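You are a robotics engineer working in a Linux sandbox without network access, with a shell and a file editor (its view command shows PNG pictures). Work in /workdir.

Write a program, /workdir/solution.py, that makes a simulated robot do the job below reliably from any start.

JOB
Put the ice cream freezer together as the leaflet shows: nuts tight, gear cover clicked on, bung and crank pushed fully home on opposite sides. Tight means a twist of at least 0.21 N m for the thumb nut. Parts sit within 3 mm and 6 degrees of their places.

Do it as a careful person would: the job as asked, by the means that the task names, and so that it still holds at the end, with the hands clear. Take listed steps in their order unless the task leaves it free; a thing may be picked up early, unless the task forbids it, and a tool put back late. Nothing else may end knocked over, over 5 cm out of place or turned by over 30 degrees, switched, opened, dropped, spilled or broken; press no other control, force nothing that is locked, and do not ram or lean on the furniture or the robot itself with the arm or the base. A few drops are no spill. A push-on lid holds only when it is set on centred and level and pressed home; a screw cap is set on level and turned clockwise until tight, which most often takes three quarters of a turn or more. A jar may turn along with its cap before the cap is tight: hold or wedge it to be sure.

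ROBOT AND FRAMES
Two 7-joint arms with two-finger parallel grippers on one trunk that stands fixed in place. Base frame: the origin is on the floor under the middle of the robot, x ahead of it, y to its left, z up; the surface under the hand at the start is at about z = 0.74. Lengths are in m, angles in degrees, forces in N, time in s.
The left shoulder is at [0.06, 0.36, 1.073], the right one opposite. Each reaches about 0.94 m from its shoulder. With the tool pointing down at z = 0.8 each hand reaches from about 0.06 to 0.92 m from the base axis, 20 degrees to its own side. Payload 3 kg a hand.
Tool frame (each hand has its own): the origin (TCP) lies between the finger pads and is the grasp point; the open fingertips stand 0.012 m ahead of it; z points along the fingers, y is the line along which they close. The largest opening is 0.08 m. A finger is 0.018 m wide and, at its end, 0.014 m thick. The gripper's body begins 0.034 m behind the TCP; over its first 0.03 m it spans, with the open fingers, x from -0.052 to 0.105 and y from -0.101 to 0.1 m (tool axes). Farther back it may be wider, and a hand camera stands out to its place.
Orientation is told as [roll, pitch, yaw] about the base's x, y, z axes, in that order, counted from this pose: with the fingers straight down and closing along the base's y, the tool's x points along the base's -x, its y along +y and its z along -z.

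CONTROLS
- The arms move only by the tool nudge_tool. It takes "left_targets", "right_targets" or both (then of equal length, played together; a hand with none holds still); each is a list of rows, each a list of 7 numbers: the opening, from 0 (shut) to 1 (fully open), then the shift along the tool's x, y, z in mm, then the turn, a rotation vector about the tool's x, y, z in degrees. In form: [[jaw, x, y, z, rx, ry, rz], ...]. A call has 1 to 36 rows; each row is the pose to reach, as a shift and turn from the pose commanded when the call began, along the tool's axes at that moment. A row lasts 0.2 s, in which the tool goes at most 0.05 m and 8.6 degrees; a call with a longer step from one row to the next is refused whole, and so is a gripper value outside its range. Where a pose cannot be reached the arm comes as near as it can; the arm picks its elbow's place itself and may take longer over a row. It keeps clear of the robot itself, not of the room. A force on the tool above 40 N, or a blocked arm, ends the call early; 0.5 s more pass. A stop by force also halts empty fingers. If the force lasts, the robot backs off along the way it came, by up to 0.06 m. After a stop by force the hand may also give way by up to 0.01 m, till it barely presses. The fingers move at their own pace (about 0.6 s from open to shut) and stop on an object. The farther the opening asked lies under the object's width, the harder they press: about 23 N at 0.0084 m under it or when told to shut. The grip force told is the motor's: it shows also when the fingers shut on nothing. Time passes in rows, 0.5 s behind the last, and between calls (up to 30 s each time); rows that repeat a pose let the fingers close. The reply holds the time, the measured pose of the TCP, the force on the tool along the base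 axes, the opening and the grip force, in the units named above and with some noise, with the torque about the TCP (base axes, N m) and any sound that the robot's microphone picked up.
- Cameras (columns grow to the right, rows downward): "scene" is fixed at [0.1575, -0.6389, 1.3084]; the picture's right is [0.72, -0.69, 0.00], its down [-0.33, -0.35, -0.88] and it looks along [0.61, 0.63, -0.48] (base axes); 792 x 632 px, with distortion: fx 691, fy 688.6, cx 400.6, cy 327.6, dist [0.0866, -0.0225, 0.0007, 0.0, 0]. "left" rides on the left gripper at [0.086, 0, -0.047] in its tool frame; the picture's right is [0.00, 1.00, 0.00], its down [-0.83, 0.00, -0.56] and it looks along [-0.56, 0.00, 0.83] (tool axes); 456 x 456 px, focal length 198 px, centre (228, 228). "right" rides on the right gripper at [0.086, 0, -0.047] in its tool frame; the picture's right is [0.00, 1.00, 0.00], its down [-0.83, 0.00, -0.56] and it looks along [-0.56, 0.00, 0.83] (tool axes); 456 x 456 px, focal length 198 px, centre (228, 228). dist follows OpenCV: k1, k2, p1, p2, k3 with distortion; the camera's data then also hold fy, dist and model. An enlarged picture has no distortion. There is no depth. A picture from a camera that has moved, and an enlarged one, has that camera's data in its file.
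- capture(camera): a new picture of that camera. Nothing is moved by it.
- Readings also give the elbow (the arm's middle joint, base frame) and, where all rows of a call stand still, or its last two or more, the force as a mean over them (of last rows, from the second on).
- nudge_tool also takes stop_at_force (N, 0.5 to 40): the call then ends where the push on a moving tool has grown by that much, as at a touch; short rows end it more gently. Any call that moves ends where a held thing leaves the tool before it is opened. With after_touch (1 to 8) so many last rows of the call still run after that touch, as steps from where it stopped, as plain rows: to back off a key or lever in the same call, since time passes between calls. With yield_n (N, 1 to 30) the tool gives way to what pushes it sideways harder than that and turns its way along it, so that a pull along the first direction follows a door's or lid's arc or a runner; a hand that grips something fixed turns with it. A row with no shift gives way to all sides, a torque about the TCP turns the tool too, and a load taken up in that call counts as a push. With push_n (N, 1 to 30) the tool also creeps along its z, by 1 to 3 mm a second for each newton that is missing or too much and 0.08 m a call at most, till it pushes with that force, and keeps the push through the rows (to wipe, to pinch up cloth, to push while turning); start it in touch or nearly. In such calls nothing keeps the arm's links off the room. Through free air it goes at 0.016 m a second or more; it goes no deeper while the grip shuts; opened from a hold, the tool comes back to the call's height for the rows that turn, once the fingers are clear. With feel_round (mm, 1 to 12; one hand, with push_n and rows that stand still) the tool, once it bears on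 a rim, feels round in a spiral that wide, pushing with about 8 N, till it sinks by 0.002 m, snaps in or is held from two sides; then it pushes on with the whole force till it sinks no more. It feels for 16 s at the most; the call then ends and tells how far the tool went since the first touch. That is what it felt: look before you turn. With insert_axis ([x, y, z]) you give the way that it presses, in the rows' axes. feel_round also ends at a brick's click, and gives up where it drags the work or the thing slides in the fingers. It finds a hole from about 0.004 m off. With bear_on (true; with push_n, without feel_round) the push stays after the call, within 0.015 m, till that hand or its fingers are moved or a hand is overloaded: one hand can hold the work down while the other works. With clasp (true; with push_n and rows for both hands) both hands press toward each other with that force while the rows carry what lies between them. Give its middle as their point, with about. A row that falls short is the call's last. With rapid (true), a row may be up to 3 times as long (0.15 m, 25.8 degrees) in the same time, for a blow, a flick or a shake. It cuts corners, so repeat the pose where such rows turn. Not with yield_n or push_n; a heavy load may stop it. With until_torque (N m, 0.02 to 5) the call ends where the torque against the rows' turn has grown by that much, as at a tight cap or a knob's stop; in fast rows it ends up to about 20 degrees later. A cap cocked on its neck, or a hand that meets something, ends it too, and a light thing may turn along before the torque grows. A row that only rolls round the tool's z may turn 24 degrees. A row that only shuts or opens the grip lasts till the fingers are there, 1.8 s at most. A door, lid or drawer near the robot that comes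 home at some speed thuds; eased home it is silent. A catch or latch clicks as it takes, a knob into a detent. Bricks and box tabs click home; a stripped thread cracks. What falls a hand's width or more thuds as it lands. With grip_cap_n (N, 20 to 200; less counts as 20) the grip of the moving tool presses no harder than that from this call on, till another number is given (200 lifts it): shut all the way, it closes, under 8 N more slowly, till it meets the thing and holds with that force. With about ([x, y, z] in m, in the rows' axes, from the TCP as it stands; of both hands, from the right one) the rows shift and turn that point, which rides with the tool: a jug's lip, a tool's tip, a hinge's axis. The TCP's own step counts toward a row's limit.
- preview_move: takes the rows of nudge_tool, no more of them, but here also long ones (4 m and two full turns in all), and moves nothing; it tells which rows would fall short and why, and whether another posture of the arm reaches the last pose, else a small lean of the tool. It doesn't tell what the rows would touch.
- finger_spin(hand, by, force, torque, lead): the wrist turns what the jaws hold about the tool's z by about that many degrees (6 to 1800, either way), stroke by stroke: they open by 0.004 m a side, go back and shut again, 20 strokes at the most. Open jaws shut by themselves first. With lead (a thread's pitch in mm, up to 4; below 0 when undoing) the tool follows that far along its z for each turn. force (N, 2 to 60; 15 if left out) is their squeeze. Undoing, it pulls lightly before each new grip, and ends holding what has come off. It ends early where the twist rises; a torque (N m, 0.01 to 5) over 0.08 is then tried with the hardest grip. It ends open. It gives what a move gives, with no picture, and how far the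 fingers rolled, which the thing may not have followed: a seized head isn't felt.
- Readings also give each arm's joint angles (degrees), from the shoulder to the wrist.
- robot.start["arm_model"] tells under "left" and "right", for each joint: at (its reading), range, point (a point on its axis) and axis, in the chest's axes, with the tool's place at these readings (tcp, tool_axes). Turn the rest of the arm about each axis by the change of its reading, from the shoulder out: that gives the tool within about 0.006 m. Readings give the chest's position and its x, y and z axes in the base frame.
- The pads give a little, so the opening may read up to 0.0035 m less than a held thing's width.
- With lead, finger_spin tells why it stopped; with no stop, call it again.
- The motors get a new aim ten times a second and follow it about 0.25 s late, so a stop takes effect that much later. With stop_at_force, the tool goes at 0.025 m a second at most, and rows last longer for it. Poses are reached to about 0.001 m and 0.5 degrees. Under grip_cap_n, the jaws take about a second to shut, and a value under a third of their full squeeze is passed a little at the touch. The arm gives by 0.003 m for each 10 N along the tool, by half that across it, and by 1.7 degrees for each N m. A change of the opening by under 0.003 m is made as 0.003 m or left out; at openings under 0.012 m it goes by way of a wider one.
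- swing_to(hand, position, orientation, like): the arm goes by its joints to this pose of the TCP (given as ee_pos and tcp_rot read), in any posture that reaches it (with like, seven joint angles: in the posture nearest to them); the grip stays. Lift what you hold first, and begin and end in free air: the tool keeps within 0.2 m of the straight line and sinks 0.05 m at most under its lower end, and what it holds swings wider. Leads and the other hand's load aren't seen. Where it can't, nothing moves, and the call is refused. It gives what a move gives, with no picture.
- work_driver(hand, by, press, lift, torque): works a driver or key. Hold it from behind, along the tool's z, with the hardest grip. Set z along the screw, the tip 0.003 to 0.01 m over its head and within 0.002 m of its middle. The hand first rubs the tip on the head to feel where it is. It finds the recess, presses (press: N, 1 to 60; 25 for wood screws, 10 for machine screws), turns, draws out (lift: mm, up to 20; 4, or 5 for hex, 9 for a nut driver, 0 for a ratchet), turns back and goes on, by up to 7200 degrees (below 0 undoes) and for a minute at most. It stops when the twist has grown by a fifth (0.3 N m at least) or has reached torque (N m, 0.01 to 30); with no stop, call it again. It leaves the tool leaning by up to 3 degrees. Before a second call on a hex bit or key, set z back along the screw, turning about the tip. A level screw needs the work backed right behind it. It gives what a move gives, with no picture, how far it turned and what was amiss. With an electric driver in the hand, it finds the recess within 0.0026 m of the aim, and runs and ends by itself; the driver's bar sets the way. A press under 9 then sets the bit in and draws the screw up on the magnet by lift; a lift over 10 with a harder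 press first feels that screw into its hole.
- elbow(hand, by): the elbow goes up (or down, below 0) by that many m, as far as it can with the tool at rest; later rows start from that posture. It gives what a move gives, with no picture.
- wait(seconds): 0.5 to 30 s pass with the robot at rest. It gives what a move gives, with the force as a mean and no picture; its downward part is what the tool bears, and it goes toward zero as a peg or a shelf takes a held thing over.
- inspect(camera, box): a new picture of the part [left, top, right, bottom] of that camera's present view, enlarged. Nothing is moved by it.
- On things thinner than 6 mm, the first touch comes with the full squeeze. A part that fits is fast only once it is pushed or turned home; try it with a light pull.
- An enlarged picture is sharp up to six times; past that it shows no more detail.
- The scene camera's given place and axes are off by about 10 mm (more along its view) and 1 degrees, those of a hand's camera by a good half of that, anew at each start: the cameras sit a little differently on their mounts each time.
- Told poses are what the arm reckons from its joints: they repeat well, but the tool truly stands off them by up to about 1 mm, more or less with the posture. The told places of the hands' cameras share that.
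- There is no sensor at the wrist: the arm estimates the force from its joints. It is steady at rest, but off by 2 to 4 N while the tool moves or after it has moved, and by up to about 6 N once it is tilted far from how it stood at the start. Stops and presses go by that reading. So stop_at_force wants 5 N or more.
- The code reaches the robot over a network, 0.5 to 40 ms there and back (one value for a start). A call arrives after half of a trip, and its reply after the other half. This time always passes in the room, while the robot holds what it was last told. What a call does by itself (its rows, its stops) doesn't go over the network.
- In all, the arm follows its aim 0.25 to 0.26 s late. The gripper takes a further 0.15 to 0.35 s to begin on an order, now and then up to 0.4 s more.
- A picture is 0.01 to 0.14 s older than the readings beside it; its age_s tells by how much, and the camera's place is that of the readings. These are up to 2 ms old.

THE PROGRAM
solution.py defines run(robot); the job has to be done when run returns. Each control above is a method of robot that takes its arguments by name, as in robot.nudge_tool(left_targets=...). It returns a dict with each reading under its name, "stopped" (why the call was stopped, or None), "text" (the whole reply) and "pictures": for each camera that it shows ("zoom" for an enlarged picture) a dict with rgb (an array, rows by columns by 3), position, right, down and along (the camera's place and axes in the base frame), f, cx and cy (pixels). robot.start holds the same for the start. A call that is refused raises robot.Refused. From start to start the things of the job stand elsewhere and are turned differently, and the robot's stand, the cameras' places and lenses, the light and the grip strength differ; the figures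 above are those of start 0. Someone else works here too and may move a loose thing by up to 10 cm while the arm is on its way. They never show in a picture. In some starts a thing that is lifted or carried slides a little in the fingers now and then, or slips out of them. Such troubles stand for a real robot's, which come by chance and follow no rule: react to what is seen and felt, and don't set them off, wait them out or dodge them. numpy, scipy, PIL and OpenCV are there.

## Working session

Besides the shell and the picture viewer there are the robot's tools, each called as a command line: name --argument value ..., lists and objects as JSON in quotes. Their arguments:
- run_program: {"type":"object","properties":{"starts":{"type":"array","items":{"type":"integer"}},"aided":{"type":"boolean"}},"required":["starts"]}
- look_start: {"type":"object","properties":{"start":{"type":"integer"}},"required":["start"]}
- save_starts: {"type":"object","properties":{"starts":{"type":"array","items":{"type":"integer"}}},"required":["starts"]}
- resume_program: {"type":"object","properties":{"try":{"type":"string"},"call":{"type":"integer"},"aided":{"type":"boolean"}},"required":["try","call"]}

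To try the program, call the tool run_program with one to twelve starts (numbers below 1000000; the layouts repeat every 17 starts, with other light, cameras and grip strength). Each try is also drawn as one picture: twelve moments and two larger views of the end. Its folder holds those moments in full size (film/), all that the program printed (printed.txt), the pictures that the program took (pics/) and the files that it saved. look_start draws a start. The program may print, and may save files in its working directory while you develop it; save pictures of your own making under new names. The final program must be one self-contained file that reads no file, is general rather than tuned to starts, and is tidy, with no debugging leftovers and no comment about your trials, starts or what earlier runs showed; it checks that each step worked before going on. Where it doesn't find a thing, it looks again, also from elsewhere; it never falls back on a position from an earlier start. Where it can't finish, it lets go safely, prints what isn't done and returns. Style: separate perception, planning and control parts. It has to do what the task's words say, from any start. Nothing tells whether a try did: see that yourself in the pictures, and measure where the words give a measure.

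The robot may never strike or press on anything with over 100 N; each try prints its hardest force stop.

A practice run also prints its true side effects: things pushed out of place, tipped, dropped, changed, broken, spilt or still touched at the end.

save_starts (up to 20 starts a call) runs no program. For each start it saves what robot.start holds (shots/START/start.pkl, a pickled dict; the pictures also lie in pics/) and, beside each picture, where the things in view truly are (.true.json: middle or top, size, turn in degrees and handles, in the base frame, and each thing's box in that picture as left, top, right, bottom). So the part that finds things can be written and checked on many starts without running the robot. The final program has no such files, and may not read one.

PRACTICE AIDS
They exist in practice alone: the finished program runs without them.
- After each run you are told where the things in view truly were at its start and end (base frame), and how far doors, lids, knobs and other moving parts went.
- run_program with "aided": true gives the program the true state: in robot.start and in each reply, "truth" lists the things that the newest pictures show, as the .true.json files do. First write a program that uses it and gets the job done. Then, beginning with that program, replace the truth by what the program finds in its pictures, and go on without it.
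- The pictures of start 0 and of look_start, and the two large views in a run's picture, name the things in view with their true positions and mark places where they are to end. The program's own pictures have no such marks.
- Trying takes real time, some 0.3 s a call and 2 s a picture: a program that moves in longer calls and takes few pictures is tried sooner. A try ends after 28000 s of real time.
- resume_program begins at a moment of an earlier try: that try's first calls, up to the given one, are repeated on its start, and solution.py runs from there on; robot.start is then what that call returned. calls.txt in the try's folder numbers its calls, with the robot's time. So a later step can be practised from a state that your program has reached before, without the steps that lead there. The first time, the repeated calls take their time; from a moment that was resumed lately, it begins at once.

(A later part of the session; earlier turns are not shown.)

```bash
cd /workdir/dev; cat p5_control.py p6_job.py
```

```text
# ----------------------------------------------------------------------------
# Control: moves the hands and takes pictures
# ----------------------------------------------------------------------------

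class Trouble(Exception):
    """Something went otherwise than planned."""


class Rig:
    """The robot with its newest readings."""

    def __init__(self, robot):
        self.robot, self.reading = robot, robot.start
        self.hands = {side: Hand(self, side) for side in SIDES}
        self.clicks = 0

    def act(self, control, **arguments):
        """Runs a control; tells why it stopped early, if it did."""
        try:
            self.reading = getattr(self.robot, control)(**arguments)
        except self.robot.Refused as refusal:
            raise Trouble(f"{control} was refused: {refusal}") from None
        self.clicks += sum("click" in line or "snap" in line for line in self.reading["text"].splitlines() if line.startswith("heard"))
        return self.reading["stopped"]

    def stance(self, side):
        return Stance(side, {key: hand.pose for key, hand in self.hands.items()},
                      {key: hand.gap for key, hand in self.hands.items()})

    def picture(self, side, box=None):
        if box is None:
            return self.robot.capture(camera=side)["pictures"][side]
        return self.robot.inspect(camera=side, box=[int(round(edge)) for edge in box])["pictures"]["zoom"]


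class Hand:
    """One arm with its gripper."""

    def __init__(self, rig, side):
        self.rig, self.side = rig, side
        self.opening, self.held_width = FULL_GAP, 0.0

    def read(self, name):
        return self.rig.reading[f"{self.side}_{name}"]

    @property
    def pose(self):
        return tool_pose(self.read("ee_pos"), *self.read("tcp_rot")[::-1])

    @property
    def gap(self):
        return self.read("finger_gap")

    @property
    def slipped(self):
        """Whether the jaws have shut where they held something."""
        return self.gap < self.held_width / 2

    @property
    def wound(self):
        """How far the wrist is turned about the tool's z from the middle of its range."""
        return (self.read("joint angles")[6] - ROLL_MIDDLE) * (1 if self.side == "right" else -1)

    def play(self, rows, **options):
        """Plays rows of shift (mm) and turn; tells why the call stopped, if it did."""
        targets = [[self.opening / FULL_GAP, *map(float, row)] for row in rows]
        stopped = self.rig.act("nudge_tool", **{f"{self.side}_targets": targets}, **options)
        if self.slipped:
            raise Trouble(f"the load slipped out of the {self.side} hand")
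        return stopped

    def follow(self, poses, **options):
        while poses:
            steps = [inverse(self.pose) @ tool for tool in poses[:36]]
            steps = list(itertools.takewhile(lambda step: np.linalg.norm(rotation_of(step)) < 165, steps))
            if stopped := self.play([np.r_[step[:3, 3] / MM, rotation_of(step)] for step in steps], **options):
                return stopped
            distance, angle = apart(self.pose, poses[len(steps) - 1])
            if distance > 0.015 or angle > 5:
                raise Trouble(f"the {self.side} arm fell short")
            poses = poses[len(steps):]
        return None

    def move(self, goal, step=0.02, angle=6.0, **options):
        return self.follow(sweep(self.pose, goal, step, angle), **options)

    def shift_by(self, offset, step=0.02, **options):
        return self.move(moved(self.pose, offset), step, **options)

    def set_jaws(self, opening):
        if (opening := min(opening, FULL_GAP)) != self.opening:
            self.opening, self.held_width = opening, 0.0
            self.play(np.zeros((2, 6)))

    def take_hold(self, width):
        """Shuts the jaws; tells whether they met something about that wide."""
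        self.set_jaws(0.0)
        if max(width - 4.5 * MM, MM) < self.gap < width + 2.5 * MM:
            self.held_width = self.gap
        return self.held_width > 0

    def roll(self, degrees, opening, step=24.0, lead=0.0, **options):
        """Sets the jaws and turns the hand about its axis, going ahead by the lead for each turn."""
        self.opening, count = opening, max(int(np.ceil(abs(degrees) / step)), 1)
        angles = np.r_[0, 0, np.arange(1, count + 1) / count * degrees]
        return self.play([(0, 0, lead / MM * angle / 360, 0, 0, angle) for angle in angles], **options)

    def stir(self, way, radius):
        """Pushes lightly along the way and circles once, so that the load drops into its hole."""
        across = radius * unit(np.cross(way, X + 2 * Y + 3 * Z))
        circle = [apply(turn(way, angle), across) for angle in range(0, 400, 24)]
        self.follow([moved(self.pose, 2.2 * MM * way + offset) for offset in [0, *circle, 0]])

    def press(self, point, way, force):
        """Presses on the point with the fingertips, along the way; tells whether the force was reached."""
        corners = np.array([(9, 0, 12), (-9, 0, 12)]) * MM @ self.pose[:3, :3].T
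        touching = pose(point - max(corners, key=lambda corner: corner @ way), self.pose[:3, :3])
        self.move(moved(touching, -6 * MM * way), step=0.008)
        stopped = self.move(moved(touching, 0.06 * way), step=1.5 * MM, stop_at_force=force)
        self.shift_by(-0.02 * way, step=0.008)
        return bool(stopped)


# ----------------------------------------------------------------------------
# Skills: looking, travelling, picking up and setting down
# ----------------------------------------------------------------------------

PARKED = {"left": tool_pose((0.42, 0.50, 1.12), -25, 5), "right": tool_pose((0.42, -0.50, 1.12), 25, 5)}
LOOKOUTS = {
    "left": [tool_pose((0.60, 0.42, 1.12)), tool_pose((0.66, 0.30, 1.12), -70), tool_pose((0.66, 0.12, 1.12), 45, 10)],
    "right": [tool_pose((0.62, -0.32, 1.12)), tool_pose((0.66, -0.17, 1.12), 70), tool_pose((0.62, -0.02, 1.12), -45, 10)],
}
TABLE_MIDDLE = np.array([(0.62, -0.1, 0.8), (0.62, 0.26, 0.8), (0.9, -0.1, 0.9), (0.9, 0.26, 0.9)])


class Worker:
    """The robot's skills with the parts on the table."""

    def __init__(self, robot):
        self.rig, self.scene = Rig(robot), Scene()
        self.hands, self.bracing = self.rig.hands, None
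        self.last_seen, self.picked_from, self.shunned = {}, {}, []

    @property
    def tub(self):
        return self.scene["tub"]

    def other(self, hand):
        return self.hands[other_side(hand.side)]

    def load_of(self, hand):
        return next((thing for thing in self.scene.known() if thing.carrier is hand), None)

    def surroundings(self, but=(), hand=None):
        """The parts, but these and what they carry; with a hand, the other hand too. A lost tub counts where it last stood."""
        solids = [(thing.shape, thing.pose) for thing in self.scene.known(but) if thing.carrier not in but]
        if not self.tub.known and self.tub in self.last_seen:
            solids += [(piece.shape, self.last_seen[self.tub] @ local) for piece, local in self.scene.pieces(self.tub).items()]
        if hand:
            solids.append((hand_shape(round(self.other(hand).gap, 3)), self.other(hand).pose))
        return Surroundings(solids, self.shunned)

    # Travelling

    def travel(self, hand, goal):
        load = self.load_of(hand)
        around = self.surroundings([load] if load else [], hand)
        poses = Router(hand.side, hand.pose, goal, max(hand.gap, hand.opening), load, around).plan()
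        if poses is None:
            self.shunned.append(goal)
            raise Trouble(f"no clear way for the {hand.side} hand")
        brisk, gentle = split_at_descent(hand.pose, poses)
        if hand.follow(brisk) or hand.follow(gentle, stop_at_force=15):
            raise Trouble(f"the {hand.side} hand was stopped on its way")

    def park(self, hand):
        if hand is not self.bracing and apart(hand.pose, PARKED[hand.side])[0] > 0.02:
            self.travel(hand, PARKED[hand.side])

    def reach(self, tools, opening, sides=SIDES):
        """Brings a free hand to the handiest of these tool poses; gives that hand."""
        around, options = self.surroundings(), []
        for hand, tool in itertools.product((self.hands[side] for side in sides), tools):
            distance, angle = apart(hand.pose, tool)
            options.append((tool_cost(hand.side, [tool], opening, around) + 3 * distance + angle / 100, hand, tool))
        cost, hand, tool = min(options, key=lambda option: option[0])
        if not np.isfinite(cost):
            raise Trouble("no hand has room there")
        self.park(self.other(hand))
        hand.opening = opening
        self.travel(hand, tool)
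        return hand

    # Looking

    def look(self, hand, *subjects):
        """One picture for each subject: the whole view for None, else enlarged round these points."""
        stance, views = self.rig.stance(hand.side), []
        camera = hand.pose @ CAMERA @ twist(self.scene.mounts[hand.side])
        for points in subjects:
            box = None if points is None else box_round(apply(inverse(camera), points))
            if points is None or box is not None:
                views.append(self.scene.view(self.rig.picture(hand.side, box), stance))
        return views

    def survey(self):
        """Finds the parts and calibrates both cameras on them."""
        self.scene = scene = Scene()
        wide, close = [], []
        for side, hand in self.hands.items():
            self.park(self.other(hand))
            for lookout in LOOKOUTS[side]:
                self.travel(hand, lookout)
                views = self.look(hand, None, TABLE_MIDDLE)
                wide.append(views[0])
                close += views[1:]
        if not scene.find_tub(wide):
            raise Trouble("the tub was not found")
        for thing in scene.things.values():
            if not thing.known:
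                self.find(thing, wide)
        if not scene.calibrate([thing for thing in scene.known() if thing.carrier is None], wide + close):
            raise Trouble("the cameras could not be calibrated")

    def find(self, thing, views):
        if thing.name != "dasher":
            return self.scene.find(thing, views)
        block = self.scene["block"]
        if not (block.known and self.scene.confirm(block, views)):
            self.scene.find(block, views)
        return self.scene.find_dasher(views)

    def lose(self, thing):
        """Forgets where a part is; gives the trouble that this means."""
        self.last_seen[thing] = thing.pose
        thing.put(None)
        return Trouble(f"the {thing.name} is not where it should be")

    def vantage(self, point, distances, unlike=()):
        """Brings a free hand to where its camera sees the point, otherwise than from these tool poses; gives that hand."""
        back = inverse(self.tub.pose)
        tools = [aimed_at(point, *way) for way in itertools.product(distances, range(0, 360, 15), (0, -20))]
        tools = [tool for tool in tools if all(apart(tool, other)[1] > 70 for other in unlike)
                 and not self.tub.shape.hides(apply(back, [point]), (back @ tool @ CAMERA)[:3, 3]).any()]
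        return self.reach(tools, 0.06)

    def examine(self, thing, place):
        """Looks closely at a place from two sides; tells whether the part lies there."""
        radius, views = thing.shape.ball()[1], []
        middle = np.r_[place, TABLE + radius / 2]
        for _ in range(2):
            earlier = [view.stance.tools[view.side] for view in views]
            hand = self.vantage(middle, (0.15 + 1.6 * radius, 0.22 + 1.6 * radius), earlier)
            views += self.look(hand, middle + 1.3 * radius * np.vstack([np.eye(3), -np.eye(3)]))
        return self.scene.identify(thing, views, place)

    def search(self, thing):
        """Looks for a part from one lookout after the other, and closely wherever its colour shows."""
        near, views, examined = self.last_seen.get(thing, pose(TABLE_MIDDLE.mean(0)))[:2, 3], [], []
        for side in SIDES if near[1] > 0 else SIDES[::-1]:
            hand = self.hands[side]
            for lookout in sorted(LOOKOUTS[side], key=lambda tool: np.linalg.norm(tool[:2, 3] - near)):
                self.park(self.other(hand))
                self.travel(hand, lookout)
                views += self.look(hand, None)
                if len(views) < 2:
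                    continue
                if thing.kind in ("tub", "dasher") and self.find(thing, views):
                    return
                for place in self.scene.suspects(thing, views, near) if thing is not self.tub else []:
                    if all(np.linalg.norm(place - other) > 0.03 for other in examined):
                        examined.append(place)
                        if self.examine(thing, place):
                            return
        raise Trouble(f"the {thing.name} was not found")

    # Picking up and setting down

    def grip(self, hand, thing, grasp):
        self.park(self.other(hand))
        hand.opening, out = grasp.opening, way_out(thing.pose @ grasp.tool)
        self.travel(hand, moved(thing.pose @ grasp.tool, HOVER * out))
        views = self.look(hand, thing.outline)
        if not (self.scene.track_fitted if thing.carrier is self.tub else self.scene.confirm)(thing, views):
            raise self.lose(thing)
        hand.move(moved(thing.pose @ grasp.tool, 0.035 * out))
        if thing.carrier is not self.tub:
            self.picked_from[thing] = thing.pose, thing.carrier
        if not self.close_in(hand, thing, grasp, out):
            raise self.lose(thing)

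    def close_in(self, hand, thing, grasp, out):
        """Goes the last bit to the part and shuts the jaws; tells whether they hold it, and backs off if not."""
        goal, opening = thing.pose @ grasp.tool, hand.opening
        stopped = hand.move(moved(goal, 0.008 * out), stop_at_force=10) or hand.move(goal, stop_at_force=10)
        if stopped or not hand.take_hold(grasp.width):
            self.let_go(hand, opening, way=out)
            return False
        seen = inverse(hand.pose) @ thing.pose
        thing.put(hand.pose @ shift(y=-apply(seen, grasp.tool[:3, 3])[1]) @ seen, hand)
        return True

    def let_go(self, hand, opening, carrier=None, way=None, distance=0.06):
        if load := self.load_of(hand):
            load.put(load.pose, carrier)
        way = way_out(hand.pose) if way is None else way
        hand.set_jaws(opening)
        hand.shift_by(way * 0.015, step=0.008)
        hand.shift_by(way * (distance - 0.015))

    def check_load(self, hand, views=None):
        thing = self.load_of(hand)
        if not self.scene.track_load(thing, views or self.look(hand, thing.outline)):
            raise Trouble(f"the {thing.name} does not sit well in the hand")

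    def pick_up(self, thing, choice):
        hand = self.hands[choice.side]
        if choice.giver:
            self.take_over(self.pick_up(thing, choice.giver), thing, choice)
        else:
            self.grip(hand, thing, choice.grasp)
            hand.shift_by(0.01 * Z, step=0.005)
            hand.shift_by(0.02 * Z, step=0.01)
        self.check_load(hand)
        return hand

    def take_over(self, giver, thing, choice):
        """Passes the part from this hand to the other one."""
        taker, grasp = self.other(giver), choice.grasp
        self.travel(giver, choice.giver.goal @ inverse(thing.local))
        taker.opening = min(grasp.width + PASSING_PLAY, FULL_GAP)
        self.travel(taker, thing.pose @ grasp.tool @ shift(z=-HOVER))
        self.check_load(giver, self.look(taker, thing.outline))
        taker.move(thing.pose @ grasp.tool @ shift(z=-0.035))
        if not self.close_in(taker, thing, grasp, -taker.pose[:3, 2]):
            raise Trouble(f"the {thing.name} could not be passed on")
        self.picked_from[thing] = choice.goal, None
        self.let_go(giver, giver.gap + PASSING_PLAY, way=-giver.pose[:3, 2], distance=0.09)
        self.park(giver)

    def set_down(self, hand, where, carrier=None):
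        thing = self.load_of(hand)
        self.travel(hand, moved(where @ inverse(thing.local), 0.025 * Z))
        hand.move(moved(where @ inverse(thing.local), -0.5 * MM * Z), stop_at_force=8)
        self.let_go(hand, hand.gap + 0.02)
        thing.put(where, carrier)
        if not self.scene.confirm(thing, self.look(hand, thing.outline)):
            raise self.lose(thing)

    def slide_tub(self, goal):
        """Slides and turns the tub, held by its rim or by a lug."""
        tub = self.tub

        def cost(side, grasp):
            tools = [where @ grasp.tool for where in [tub.pose] + sweep(tub.pose, goal, 0.04, 20)]
            if np.ptp([Posture.of(side, tool).roll for tool in tools]) > 200:
                return np.inf
            return (grasp.cost + 60 * drag_twist(tub.pose, goal, grasp.tool)
                    + tool_cost(side, tools[:1], grasp.opening, own) + tool_cost(side, tools, grasp.opening, around))

        for _ in range(4):
            distance, angle = apart(tub.pose, goal)
            if distance < 0.015 and angle < 7:
                return
            around = self.surroundings([tub])
            own = Surroundings([(lugs_shape() if piece is tub else piece.shape, piece.pose) for piece in self.scene.pieces(tub)])
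            options = [(cost(side, grasp), side, grasp) for side in SIDES for grasp in usual_grasps(tub)]
            least, side, grasp = min(options, key=lambda option: option[0])
            if not np.isfinite(least):
                break
            hand = self.hands[side]
            self.grip(hand, tub, grasp)
            hold = inverse(tub.local)
            hand.follow([moved(where @ hold, 2 * MM * Z) for where in sweep(tub.pose, goal, 0.008, 3)] + [goal @ hold])
            self.let_go(hand, grasp.opening, distance=0.1)
            tub.put(tub.lying(*tub.position[:2], tub.yaw))
            if not self.scene.confirm(tub, self.look(hand, None), 0.028, 12):
                raise self.lose(tub)
        raise Trouble("the tub could not be brought within reach")

    # Getting out of trouble

    def recover(self):
        """Frees both hands and takes them up: a load goes back to where it was picked up."""
        self.rig.act("wait", seconds=1)
        self.bracing = None
        for hand in self.hands.values():
            load = self.load_of(hand)
            if load and (hand.slipped or load is self.tub):
                self.lose(load)
            if not self.load_of(hand):
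                hand.set_jaws(max(hand.opening, hand.gap + 0.012))
                if hand.pose[2, 3] < ABOVE_ALL - 0.01:
                    self.travel(hand, lifted(hand.side, hand.pose, ABOVE_ALL))
        for hand in self.hands.values():
            if load := self.load_of(hand):
                if not self.tub.known:
                    self.search(self.tub)
                self.park(self.other(hand))
                self.set_down(hand, *self.picked_from[load])

    def persist(self, task, *arguments, tries=8):
        """Does the task; after a trouble it frees the hands and starts the task again."""
        self.shunned = []
        for remaining in reversed(range(tries)):
            try:
                if remaining < tries - 1:
                    self.recover()
                return task(*arguments)
            except Trouble:
                self.shunned += [hand.pose for hand in self.hands.values()]
                if not remaining:
                    raise

    def withdraw(self):
        """Lets go of everything, without dropping it, and takes the hands away."""
        with contextlib.suppress(Trouble):
            self.persist(self.recover, tries=2)
        for hand in self.hands.values():
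            with contextlib.suppress(Trouble):
                if self.load_of(hand):
                    hand.move(moved(hand.pose, (TABLE - hand.pose[2, 3]) * Z), stop_at_force=8)
                    self.let_go(hand, hand.gap + 0.02)
                self.park(hand)
```

```bash
cd /workdir/dev; cat p7_assembly.py
```

```text
# ----------------------------------------------------------------------------
# The job, step by step as the leaflet shows it
# ----------------------------------------------------------------------------

BUNG_STATION = flat(0.695, 0.072, TABLE, -62)
BUILD_STATION = flat(0.672, 0.052, TABLE, -135)
FRAME_SEAT = 178.0
NUT_PITCH, NUT_OPENING, NUT_STROKE = 1.0 * MM, 0.036, 300.0
TIGHT, PUSH, PRESS = 0.28, 15.0, 32.0


@dataclass
class Brace:
    """Poses on the tub in which the open fingers of one hand take up a sideways push."""

    side: str
    tools: list
    opening: float


@dataclass
class Place:
    """Where a part goes, in the tub's frame, and how it gets there.

    It is lined up with its guide at the given distances from its seat, has surely gone in once it
    is nearer than engaged, and is let go no nearer than release.
    """

    position: tuple
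    guide: str
    distances: tuple
    engaged: float
    release: float = -3 * MM
    way: np.ndarray = field(default_factory=lambda: -Z)
    station: np.ndarray = field(default_factory=lambda: BUILD_STATION)
    brace: Brace = None

    @property
    def pose(self):
        return pose(np.array(self.position) * MM)

    @property
    def sides(self):
        return [side for side in SIDES if not self.brace or side != self.brace.side]


AT_WALL = Brace("right", [tool_pose((0.096, 0, 0.155), 0, tilt) for tilt in (10, 0, -8)], 0.06)
AT_HUB = Brace("left", [tool_pose((-0.046, 0, 0.195), 0, tilt) for tilt in (-12, -20)], 0.03)
PLACES = {
    "bung": Place((-SPOUT_END, 0, SPOUT_HEIGHT - 10), "tub", (0.035, 0.023), 0.012,
                  way=X, station=BUNG_STATION, brace=AT_WALL),
    "can": Place((0, 0, 14), "tub", (0.17,), 0.005),
    "dasher": Place((0, 0, 18), "can", (0.16,), 0.004),
    "lid": Place((0, 0, 146), "dasher", (0.076,), 0.008, 0.004),
    "frame": Place((0, 0, FRAME_SEAT), "tub", (0.045, 0.026), 0.004),
    "first nut": Place((0, STUD_SPAN, FRAME_SEAT + FRAME_PLATE), "first stud", (0.034, 0.02), 0.008),
    "second nut": Place((0, -STUD_SPAN, FRAME_SEAT + FRAME_PLATE), "second stud", (0.034, 0.02), 0.008),
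    "gear": Place((0, 0, FRAME_SEAT + FRAME_PLATE), "dasher", (0.064,), 0.005, 0.001),
    "cover": Place((0, 0, FRAME_SEAT + 17), "frame", (0.03,), 0.006),
    "crank": Place((SOCKET_END, 0, FRAME_SEAT + SOCKET_HEIGHT), "frame", (0.056, 0.044), 0.021, 0.016,
                   way=-X, brace=AT_HUB),
}
ORDER = list(PLACES)


def turns_of(thing):
    """The turns about its axis that leave the part as it was."""
    return [turn(Z, angle) for angle in np.arange(0, 360, thing.period or 15)]


class Fitting:
    """Plans how a part gets from the table to its seat."""

    def __init__(self, thing, seat, surroundings):
        place = PLACES[thing.name]
        back = -seat[:3, :3] @ place.way
        self.thing, self.grasps = thing, [grasp for grasp in usual_grasps(thing) if not grasp.makeshift]
        self.planner = GraspPlanner(self.grasps, surroundings, place.sides)
        self.goals = [moved(seat, back * max(place.release + 2 * MM, 0)) @ spin for spin in turns_of(thing)]
        self.approach = back * place.distances[0]

    def choose(self, start):
        return self.planner.choose(start, self.goals, self.approach)

    def from_table(self):
        """The way from where the part lies. The dasher cannot be stood up on the table, so it changes hands on its way."""
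        thing = self.thing
        if not (thing.kind == "dasher" and thing.tumbled):
            return self.choose(thing.pose)
        return plan_handover(thing.pose, grasps_for(thing), self.grasps, self.planner.surroundings,
                             lambda planner: planner.choose(None, self.goals, self.approach))


class Assembly(Worker):
    """Puts the freezer together."""

    def __init__(self, robot):
        super().__init__(robot)
        self.to_do = list(ORDER)

    def build(self):
        self.persist(self.survey, tries=3)
        first, second = self.scene["first nut"], self.scene["second nut"]
        if first.known and second.known and first.position[1] > second.position[1]:
            first.local, second.local = second.local, first.local
        while self.to_do:
            self.rig.clicks = 0
            self.persist(self.fit, self.scene[self.to_do[0]])
            self.to_do.pop(0)

    def fit(self, thing):
        place = PLACES[thing.name]
        self.find_lost()
        if thing.kind == "gear" and not self.engaged(thing):
            self.square_dasher()
        choice = None if self.engaged(thing) else self.plan(thing)
        if place.brace:
            self.brace(place)
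        if choice:
            self.insert(thing, choice)
        self.secure(thing)
        if place.brace:
            self.stop_bracing(place)
        self.verify(thing)

    # Where the parts belong

    def seat_of(self, thing):
        """The part's pose once it is fitted, as its guide stands."""
        place = PLACES[thing.name]
        guide, seat = self.scene[place.guide], self.tub.pose @ place.pose
        if guide.kind == "stud":
            return moved(seat, (guide.position - seat[:3, 3]) * (1, 1, 0))
        if guide is self.tub:
            return seat
        spin = heading(guide.local) if guide.period else 0
        return self.tub.pose @ flat(*guide.local[:2, 3], 0, spin) @ place.pose

    def way_in(self, thing):
        return self.tub.pose[:3, :3] @ PLACES[thing.name].way

    def short(self, thing):
        """How far the part is from its seat, along its way in."""
        return float((self.seat_of(thing)[:3, 3] - thing.position) @ self.way_in(thing))

    def aside(self, thing):
        """How far the part is from its way in."""
        return float(np.linalg.norm(np.cross(self.seat_of(thing)[:3, 3] - thing.position, self.way_in(thing))))

    def engaged(self, thing):
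        return thing.carrier is self.tub and self.short(thing) < PLACES[thing.name].engaged and self.aside(thing) < 3.5 * MM

    # Getting ready

    def find_lost(self):
        for thing in self.scene.things.values():
            if not thing.known and not self.fell_into_place(thing):
                self.search(thing)

    def fell_into_place(self, thing):
        if thing.name != self.to_do[0] or thing not in self.last_seen:
            return False
        seat = self.seat_of(thing)
        if np.linalg.norm(np.cross((self.last_seen[thing] - seat)[:3, 3], self.way_in(thing))) > 0.04:
            return False
        thing.put(seat, self.tub)
        if not self.review(thing):
            thing.put(None)
        return thing.known

    def solids(self, but, station):
        """The parts, but these, as they would stand with the tub at that station."""
        there = station @ inverse(self.tub.pose)
        return [(other.shape, there @ other.pose if self.tub in (other, other.carrier) else other.pose)
                for other in self.scene.known(but)]

    def foresee(self, thing):
        """The part's fitting as it will be in its turn, with the tub at its station."""
        place, before = PLACES[thing.name], [self.scene[name] for name in ORDER[:ORDER.index(thing.name)]]
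        fitted = [(other.shape, place.station @ PLACES[other.name].pose) for other in before]
        return Fitting(thing, place.station @ place.pose, Surroundings(fitted + self.solids([thing, *before], place.station)))

    def tub_track(self, radius, stations):
        """Points on the table that lie within this radius of the tub's way to these stations."""
        stations = [self.tub.pose] + stations
        way = [self.tub.pose] + [where for a, b in zip(stations, stations[1:]) for where in sweep(a, b, 0.02, 180)]
        circle = np.array([turn(Z, angle)[:3, 0] for angle in range(0, 360, 6)])
        return np.vstack([where[:3, 3] + share * radius * circle for where in way for share in (0.3, 0.65, 1)])

    def loose(self):
        """The parts that still lie on the table."""
        return [self.scene[name] for name in self.to_do if self.scene[name].known and self.scene[name].carrier is None]

    def in_tubs_way(self, station):
        track = cKDTree(self.tub_track(0.09, [station])[:, :2])
        return [thing for thing in self.loose() if track.query(thing.outline[:, :2])[0].min() < 0.008]

    def best_place(self, thing, planner, start, other_choice=None):
        """The way to a free place from which the part can be fitted in its turn, and where it hinders none before it."""
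        fitting = self.foresee(thing)
        if not planner.grasps or not fitting.choose(None):
            return None
        taken = [apply(other.pose, other.shape.skin(6 * MM)[0]) for other in self.scene.known([thing])]
        taken.append(self.tub_track(0.12, [PLACES[name].station for name in self.to_do[:2]]))
        sooner = [self.foresee(other).choose(other.pose) for other in self.loose()[:self.loose().index(thing)]]
        options = []
        for place in free_places(thing, np.vstack(taken))[::3]:
            goals = [thing.lying(*place, thing.yaw + angle) for angle in range(0, 360, 30)]
            for group in ([goal] for goal in goals) if thing.period else [goals]:
                if other_choice and other_choice.blocked_by(thing.shape, group[0]):
                    continue
                if (later := fitting.choose(group[0])) and (now := planner.choose(start, group)):
                    hindered = sum(choice.blocked_by(thing.shape, now.goal) for choice in sooner if choice)
                    options.append((later.cost + now.cost + 3 * hindered + 8 * np.linalg.norm(place - thing.spot[:2]), now))
            if len(options) > (24 if thing.period else 8):
                break
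        return min(options, key=lambda option: option[0])[1] if options else None

    def way_aside(self, thing, around, other_choice=None):
        """The way to a better place and into the part's usual rest, through both hands if need be; None if there is none."""
        if thing.kind == "dasher":
            return None
        grasps = grasps_for(thing)
        planner = GraspPlanner([grasp for grasp in grasps if lowest(thing.lying(0, 0, 0) @ grasp.tool, grasp.opening) > 0], around)
        choice = planner.access(thing.pose) and self.best_place(thing, planner, thing.pose, other_choice)
        if choice or not thing.tumbled:
            return choice
        return plan_handover(thing.pose, grasps, usual_grasps(thing), around,
                             lambda taker: self.best_place(thing, taker, None, other_choice))

    def set_aside(self, thing, other_choice=None):
        """Moves a part to a better place; tells whether that was possible."""
        if choice := self.way_aside(thing, self.surroundings([thing]), other_choice):
            self.set_down(self.pick_up(thing, choice), choice.goal)
        return bool(choice)

    def make_room(self, thing, choose):
        """Moves the neighbours without which a choice can be made; tells whether any was moved."""
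        neighbours = sorted(set(self.loose()) - {thing}, key=lambda other: np.linalg.norm(other.spot - thing.spot))
        for group in [[other] for other in neighbours] + [neighbours]:
            if choice := choose(self.surroundings([thing, *group])):
                if any(self.set_aside(other, choice) for other in group if choice.blocked_by(other.shape, other.pose)):
                    return True
        return False

    def shove_tub(self, thing):
        """Slides the tub away from a part that lies too near it; tells whether that was possible."""
        away = (self.tub.position - thing.spot) * (1, 1, 0)
        for distance, angle in itertools.product((0.05, 0.09, 0.13), (0, 35, -35, 70, -70)):
            goal = moved(self.tub.pose, distance * apply(turn(Z, angle), unit(away)))
            if 0.63 < goal[0, 3] < 0.8 and set(self.in_tubs_way(goal)) <= {thing}:
                planner = GraspPlanner(grasps_for(thing), Surroundings(self.solids([thing], goal)))
                if planner.access(thing.pose):
                    self.slide_tub(goal)
                    return True
        return False

    def bring_tub(self, station):
        """Clears the tub's way and its station, and slides it there."""
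        for name in self.to_do[:2]:
            for thing in self.in_tubs_way(PLACES[name].station):
                self.set_aside(thing)
        for thing in self.loose():
            if not self.foresee(thing).choose(thing.pose):
                self.set_aside(thing)
        self.slide_tub(station)

    def plan(self, thing):
        """The hand and the grasp for fitting the part, after moving what has to be moved."""
        def fitting(around):
            return Fitting(thing, self.seat_of(thing), around)

        def access(around):
            return GraspPlanner(grasps_for(thing), around).access(thing.pose)

        def any_way(around):
            return fitting(around).from_table() or self.way_aside(thing, around)

        station = PLACES[thing.name].station
        for _ in range(5):
            distance, angle = apart(self.tub.pose, station)
            if distance > 0.03 or angle > 15:
                self.bring_tub(station)
            around = self.surroundings([thing])
            if choice := fitting(around).from_table():
                return choice
            if not fitting(around).choose(None):
                helped = self.make_room(thing, lambda others: fitting(others).choose(None))
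            elif not access(around):
                helped = self.make_room(thing, access) or (self.shove_tub(thing) and self.set_aside(thing))
            else:
                helped = self.set_aside(thing) or self.make_room(thing, any_way)
            if not helped:
                self.bring_tub(station)
        self.lose(thing)
        raise Trouble(f"no grasp serves for the {thing.name}")

    # Putting in

    def see_tub(self, views, reach=24 * MM):
        if not self.scene.track_tub(views, reach):
            raise self.lose(self.tub)

    def brace(self, place):
        """Sets open fingers against the far side, so that the tub cannot slide away under a push."""
        brace, tub = place.brace, self.tub
        tools = [tub.pose @ moved(tool @ turn(Z, flip), 6 * MM * place.way) for tool in brace.tools for flip in (180, 0)]
        around = self.surroundings()
        hold = inverse(tub.pose) @ min(tools, key=lambda tool: tool_cost(brace.side, [tool], brace.opening, around))
        hand = self.reach([moved(tub.pose @ hold, 0.05 * Z)], brace.opening, [brace.side])
        self.see_tub(self.look(hand, tub.outline))
        if hand.move(tub.pose @ hold, stop_at_force=10):
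            raise Trouble("the bracing hand met something")
        hand.move(tub.pose @ moved(hold, -9 * MM * place.way), step=0.002, stop_at_force=6)
        self.see_tub(self.look(hand, tub.outline), 8 * MM)
        self.bracing = hand

    def stop_bracing(self, place):
        hand, self.bracing = self.bracing, None
        hand.shift_by(8 * MM * self.tub.pose[:3, :3] @ place.way)
        hand.shift_by(0.07 * Z)

    def sight(self, hand, thing):
        """Measures the tub, the part's guide and the part in the hand in the same pictures."""
        guide, way = self.scene[PLACES[thing.name].guide], self.way_in(thing)
        ahead = thing.outline + way * min(self.short(thing), 0.04)
        views = self.look(hand, self.tub.outline, np.vstack([thing.outline, ahead]))
        self.check_load(hand, views)
        self.see_tub(views, 0 if self.bracing else 8 * MM)
        if guide is not self.tub:
            self.scene.track_fitted(guide, views)

    def aim(self, thing, spin, distance):
        """The tool pose that holds the part this far short of its seat."""
        return moved(self.seat_of(thing) @ spin, -distance * self.way_in(thing)) @ inverse(thing.local)

    def line_up(self, hand, thing, spin):
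        """Comes nearer in stages, at each measuring anew till the part has stayed put in the fingers."""
        for distance in PLACES[thing.name].distances:
            hand.move(self.aim(thing, spin, distance), step=0.006, stop_at_force=10)
            for _ in range(3):
                before = thing.local
                self.sight(hand, thing)
                slid, swung = apart(before, thing.local)
                if hand.move(self.aim(thing, spin, distance), step=0.006, angle=2, stop_at_force=10):
                    raise Trouble(f"the {thing.name} met something on its way")
                if slid < 3 * MM and swung < 3:
                    break
            else:
                raise Trouble(f"the {thing.name} keeps sliding in the fingers")

    def push_in(self, hand, thing, spin):
        """Pushes the part toward its seat, stirring it where it catches; tells whether it went in."""
        place = PLACES[thing.name]
        if self.short(thing) > 0.05:
            hand.move(self.aim(thing, spin, 0.028), step=0.008, stop_at_force=10)
        for radius in (0, 1.3 * MM, 2.4 * MM):
            if radius:
                hand.stir(self.way_in(thing), radius)
            hand.move(self.aim(thing, spin, place.release), step=1.5 * MM, stop_at_force=PUSH)
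            if self.short(thing) < place.engaged:
                return True
        return False

    def back_out(self, hand, thing):
        hand.shift_by(min(self.short(thing) - PLACES[thing.name].distances[0], 0) * self.way_in(thing), step=0.006)

    def insert(self, thing, choice):
        spin = pose(axes=(inverse(self.seat_of(thing)) @ choice.goal)[:3, :3])
        hand = self.pick_up(thing, choice)
        self.travel(hand, self.aim(thing, spin, PLACES[thing.name].distances[0]))
        for _ in range(3):
            self.line_up(hand, thing, spin)
            if self.push_in(hand, thing, spin):
                away = -self.way_in(thing) if thing.kind == "bung" else None
                self.let_go(hand, choice.grasp.width + 0.014, self.tub, away, 0.04)
                return
            self.back_out(hand, thing)
        raise Trouble(f"the {thing.name} does not go in")

    # Making fast

    def secure(self, thing):
        if thing.kind == "nut":
            self.tighten(thing)
        elif thing.kind == "lid":
            self.press_home(thing, (0, 0, 28), [0], 0.016)
        elif thing.kind == "cover":
            self.press_home(thing, (0, 0, 41.5), [0, -15], 0.0)
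            if not self.rig.clicks:
                raise Trouble("the cover did not click")
        elif thing.kind == "bung":
            self.press_home(thing, (-18, 0, 10), [38], 0.0)
        elif thing.kind == "crank":
            self.press_home(thing, (26, 0, 0), [8], 0.0)

    def press_home(self, thing, point, pitches, gap):
        """Pushes the part along its way in with the fingertips, at this point of it (mm)."""
        place, way, point = PLACES[thing.name], self.way_in(thing), apply(thing.pose, np.array(point) * MM)
        yaws = [heading(pose(axes=np.c_[-way, Y, Z]))] if place.brace else range(0, 360, 15)
        tools = [tool_pose(point - 0.024 * way, yaw, pitch) @ turn(Z, flip) for yaw in yaws for pitch in pitches for flip in (0, 180)]
        hand = self.reach(tools, gap + 0.014, place.sides)
        hand.set_jaws(gap)
        pressed = hand.press(point, way, PRESS)
        hand.set_jaws(0.04)
        thing.put(moved(thing.pose, self.short(thing) * way), self.tub)
        if not pressed:
            raise Trouble(f"the {thing.name} could not be pressed home")

    def see_nut(self, hand, nut):
        if not self.scene.track_fitted(nut, self.look(hand, nut.outline), -Z):
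            raise self.lose(nut)
        return nut.position

    def tighten(self, nut):
        """Turns the nut down its stud, stroke by stroke, till the fingers feel it hold."""
        hand = self.reach([tool_pose(nut.position + 0.04 * Z, yaw) for yaw in range(0, 360, 15)], NUT_OPENING)
        hand.roll(30 - hand.wound, NUT_OPENING)
        seen = self.see_nut(hand, nut)
        hand.roll(-180, NUT_OPENING)
        middle = (seen + self.see_nut(hand, nut)) / 2
        if hand.move(pose(middle + 0.0125 * Z, upright(hand.pose)[:3, :3]), step=0.004, stop_at_force=10):
            raise Trouble(f"the hand met the {nut.name}")
        for _ in range(12):
            hand.roll(-NUT_STROKE / 2 - hand.wound, NUT_OPENING)
            hand.roll(15, NUT_OPENING)
            hand.set_jaws(0.0)
            if (gap := hand.gap) < 0.02:
                raise self.lose(nut)
            stopped = hand.roll(NUT_STROKE - 15, 0.0, lead=NUT_PITCH, until_torque=TIGHT)
            if (stopped or abs(hand.gap - gap) > 0.4 * MM) and self.holds_fast(hand):
                nut.put(moved(nut.pose, -self.short(nut) * Z), self.tub)
                self.let_go(hand, 0.04)
                return
        raise Trouble(f"the {nut.name} does not get tight")

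    @staticmethod
    def holds_fast(hand):
        """Turns on slowly; tells whether the nut stands still, so that its corners force the jaws apart."""
        if hand.wound > NUT_STROKE / 2 - 65:
            hand.roll(-90, NUT_OPENING)
        gaps = []
        for _ in range(10):
            hand.roll(7, 0.0, step=3.5)
            gaps.append(hand.gap)
            if gaps[-1] > min(gaps) + 0.9 * MM:
                return True
        return False

    def square_dasher(self):
        """Shuts the jaws on the dasher's square, which turns it back in line with the tub."""
        dasher = self.scene["dasher"]
        dasher.put(self.tub.pose @ flat(*dasher.local[:3, 3], 90 * round(heading(dasher.local) / 90)), self.tub)
        hand = self.reach([tool_pose(apply(dasher.pose, 0.21 * Z), heading(dasher.pose) + angle) for angle in range(0, 360, 90)], 0.022)
        if hand.shift_by(-0.022 * Z, step=0.004, stop_at_force=10) or not hand.take_hold(7 * MM):
            raise Trouble("the dasher could not be turned in line")
        self.let_go(hand, 0.022)

    # Checking

    def review(self, thing):
        """Looks at a part on the tub with an empty hand; tells whether it shows there."""
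        top = np.r_[thing.position[:2], thing.outline[:, 2].max()]
        hand = self.vantage(top, (0.17, 0.23))
        views = self.look(hand, self.tub.outline, thing.outline[thing.outline[:, 2] > top[2] - 0.05])
        self.see_tub(views)
        return self.scene.track_fitted(thing, views, self.way_in(thing))

    def verify(self, thing):
        if not self.review(thing):
            raise self.lose(thing)
        if self.short(thing) > 2.5 * MM or not self.engaged(thing):
            raise Trouble(f"the {thing.name} is not home")
        thing.landmark = thing.kind == "frame"


def run(robot):
    job = Assembly(robot)
    try:
        job.build()
    except Trouble as trouble:
        print(f"Stopped: {trouble}. Not done: {', '.join(job.to_do)}.")
    else:
        print("The freezer is put together.")
    finally:
        job.withdraw()
```

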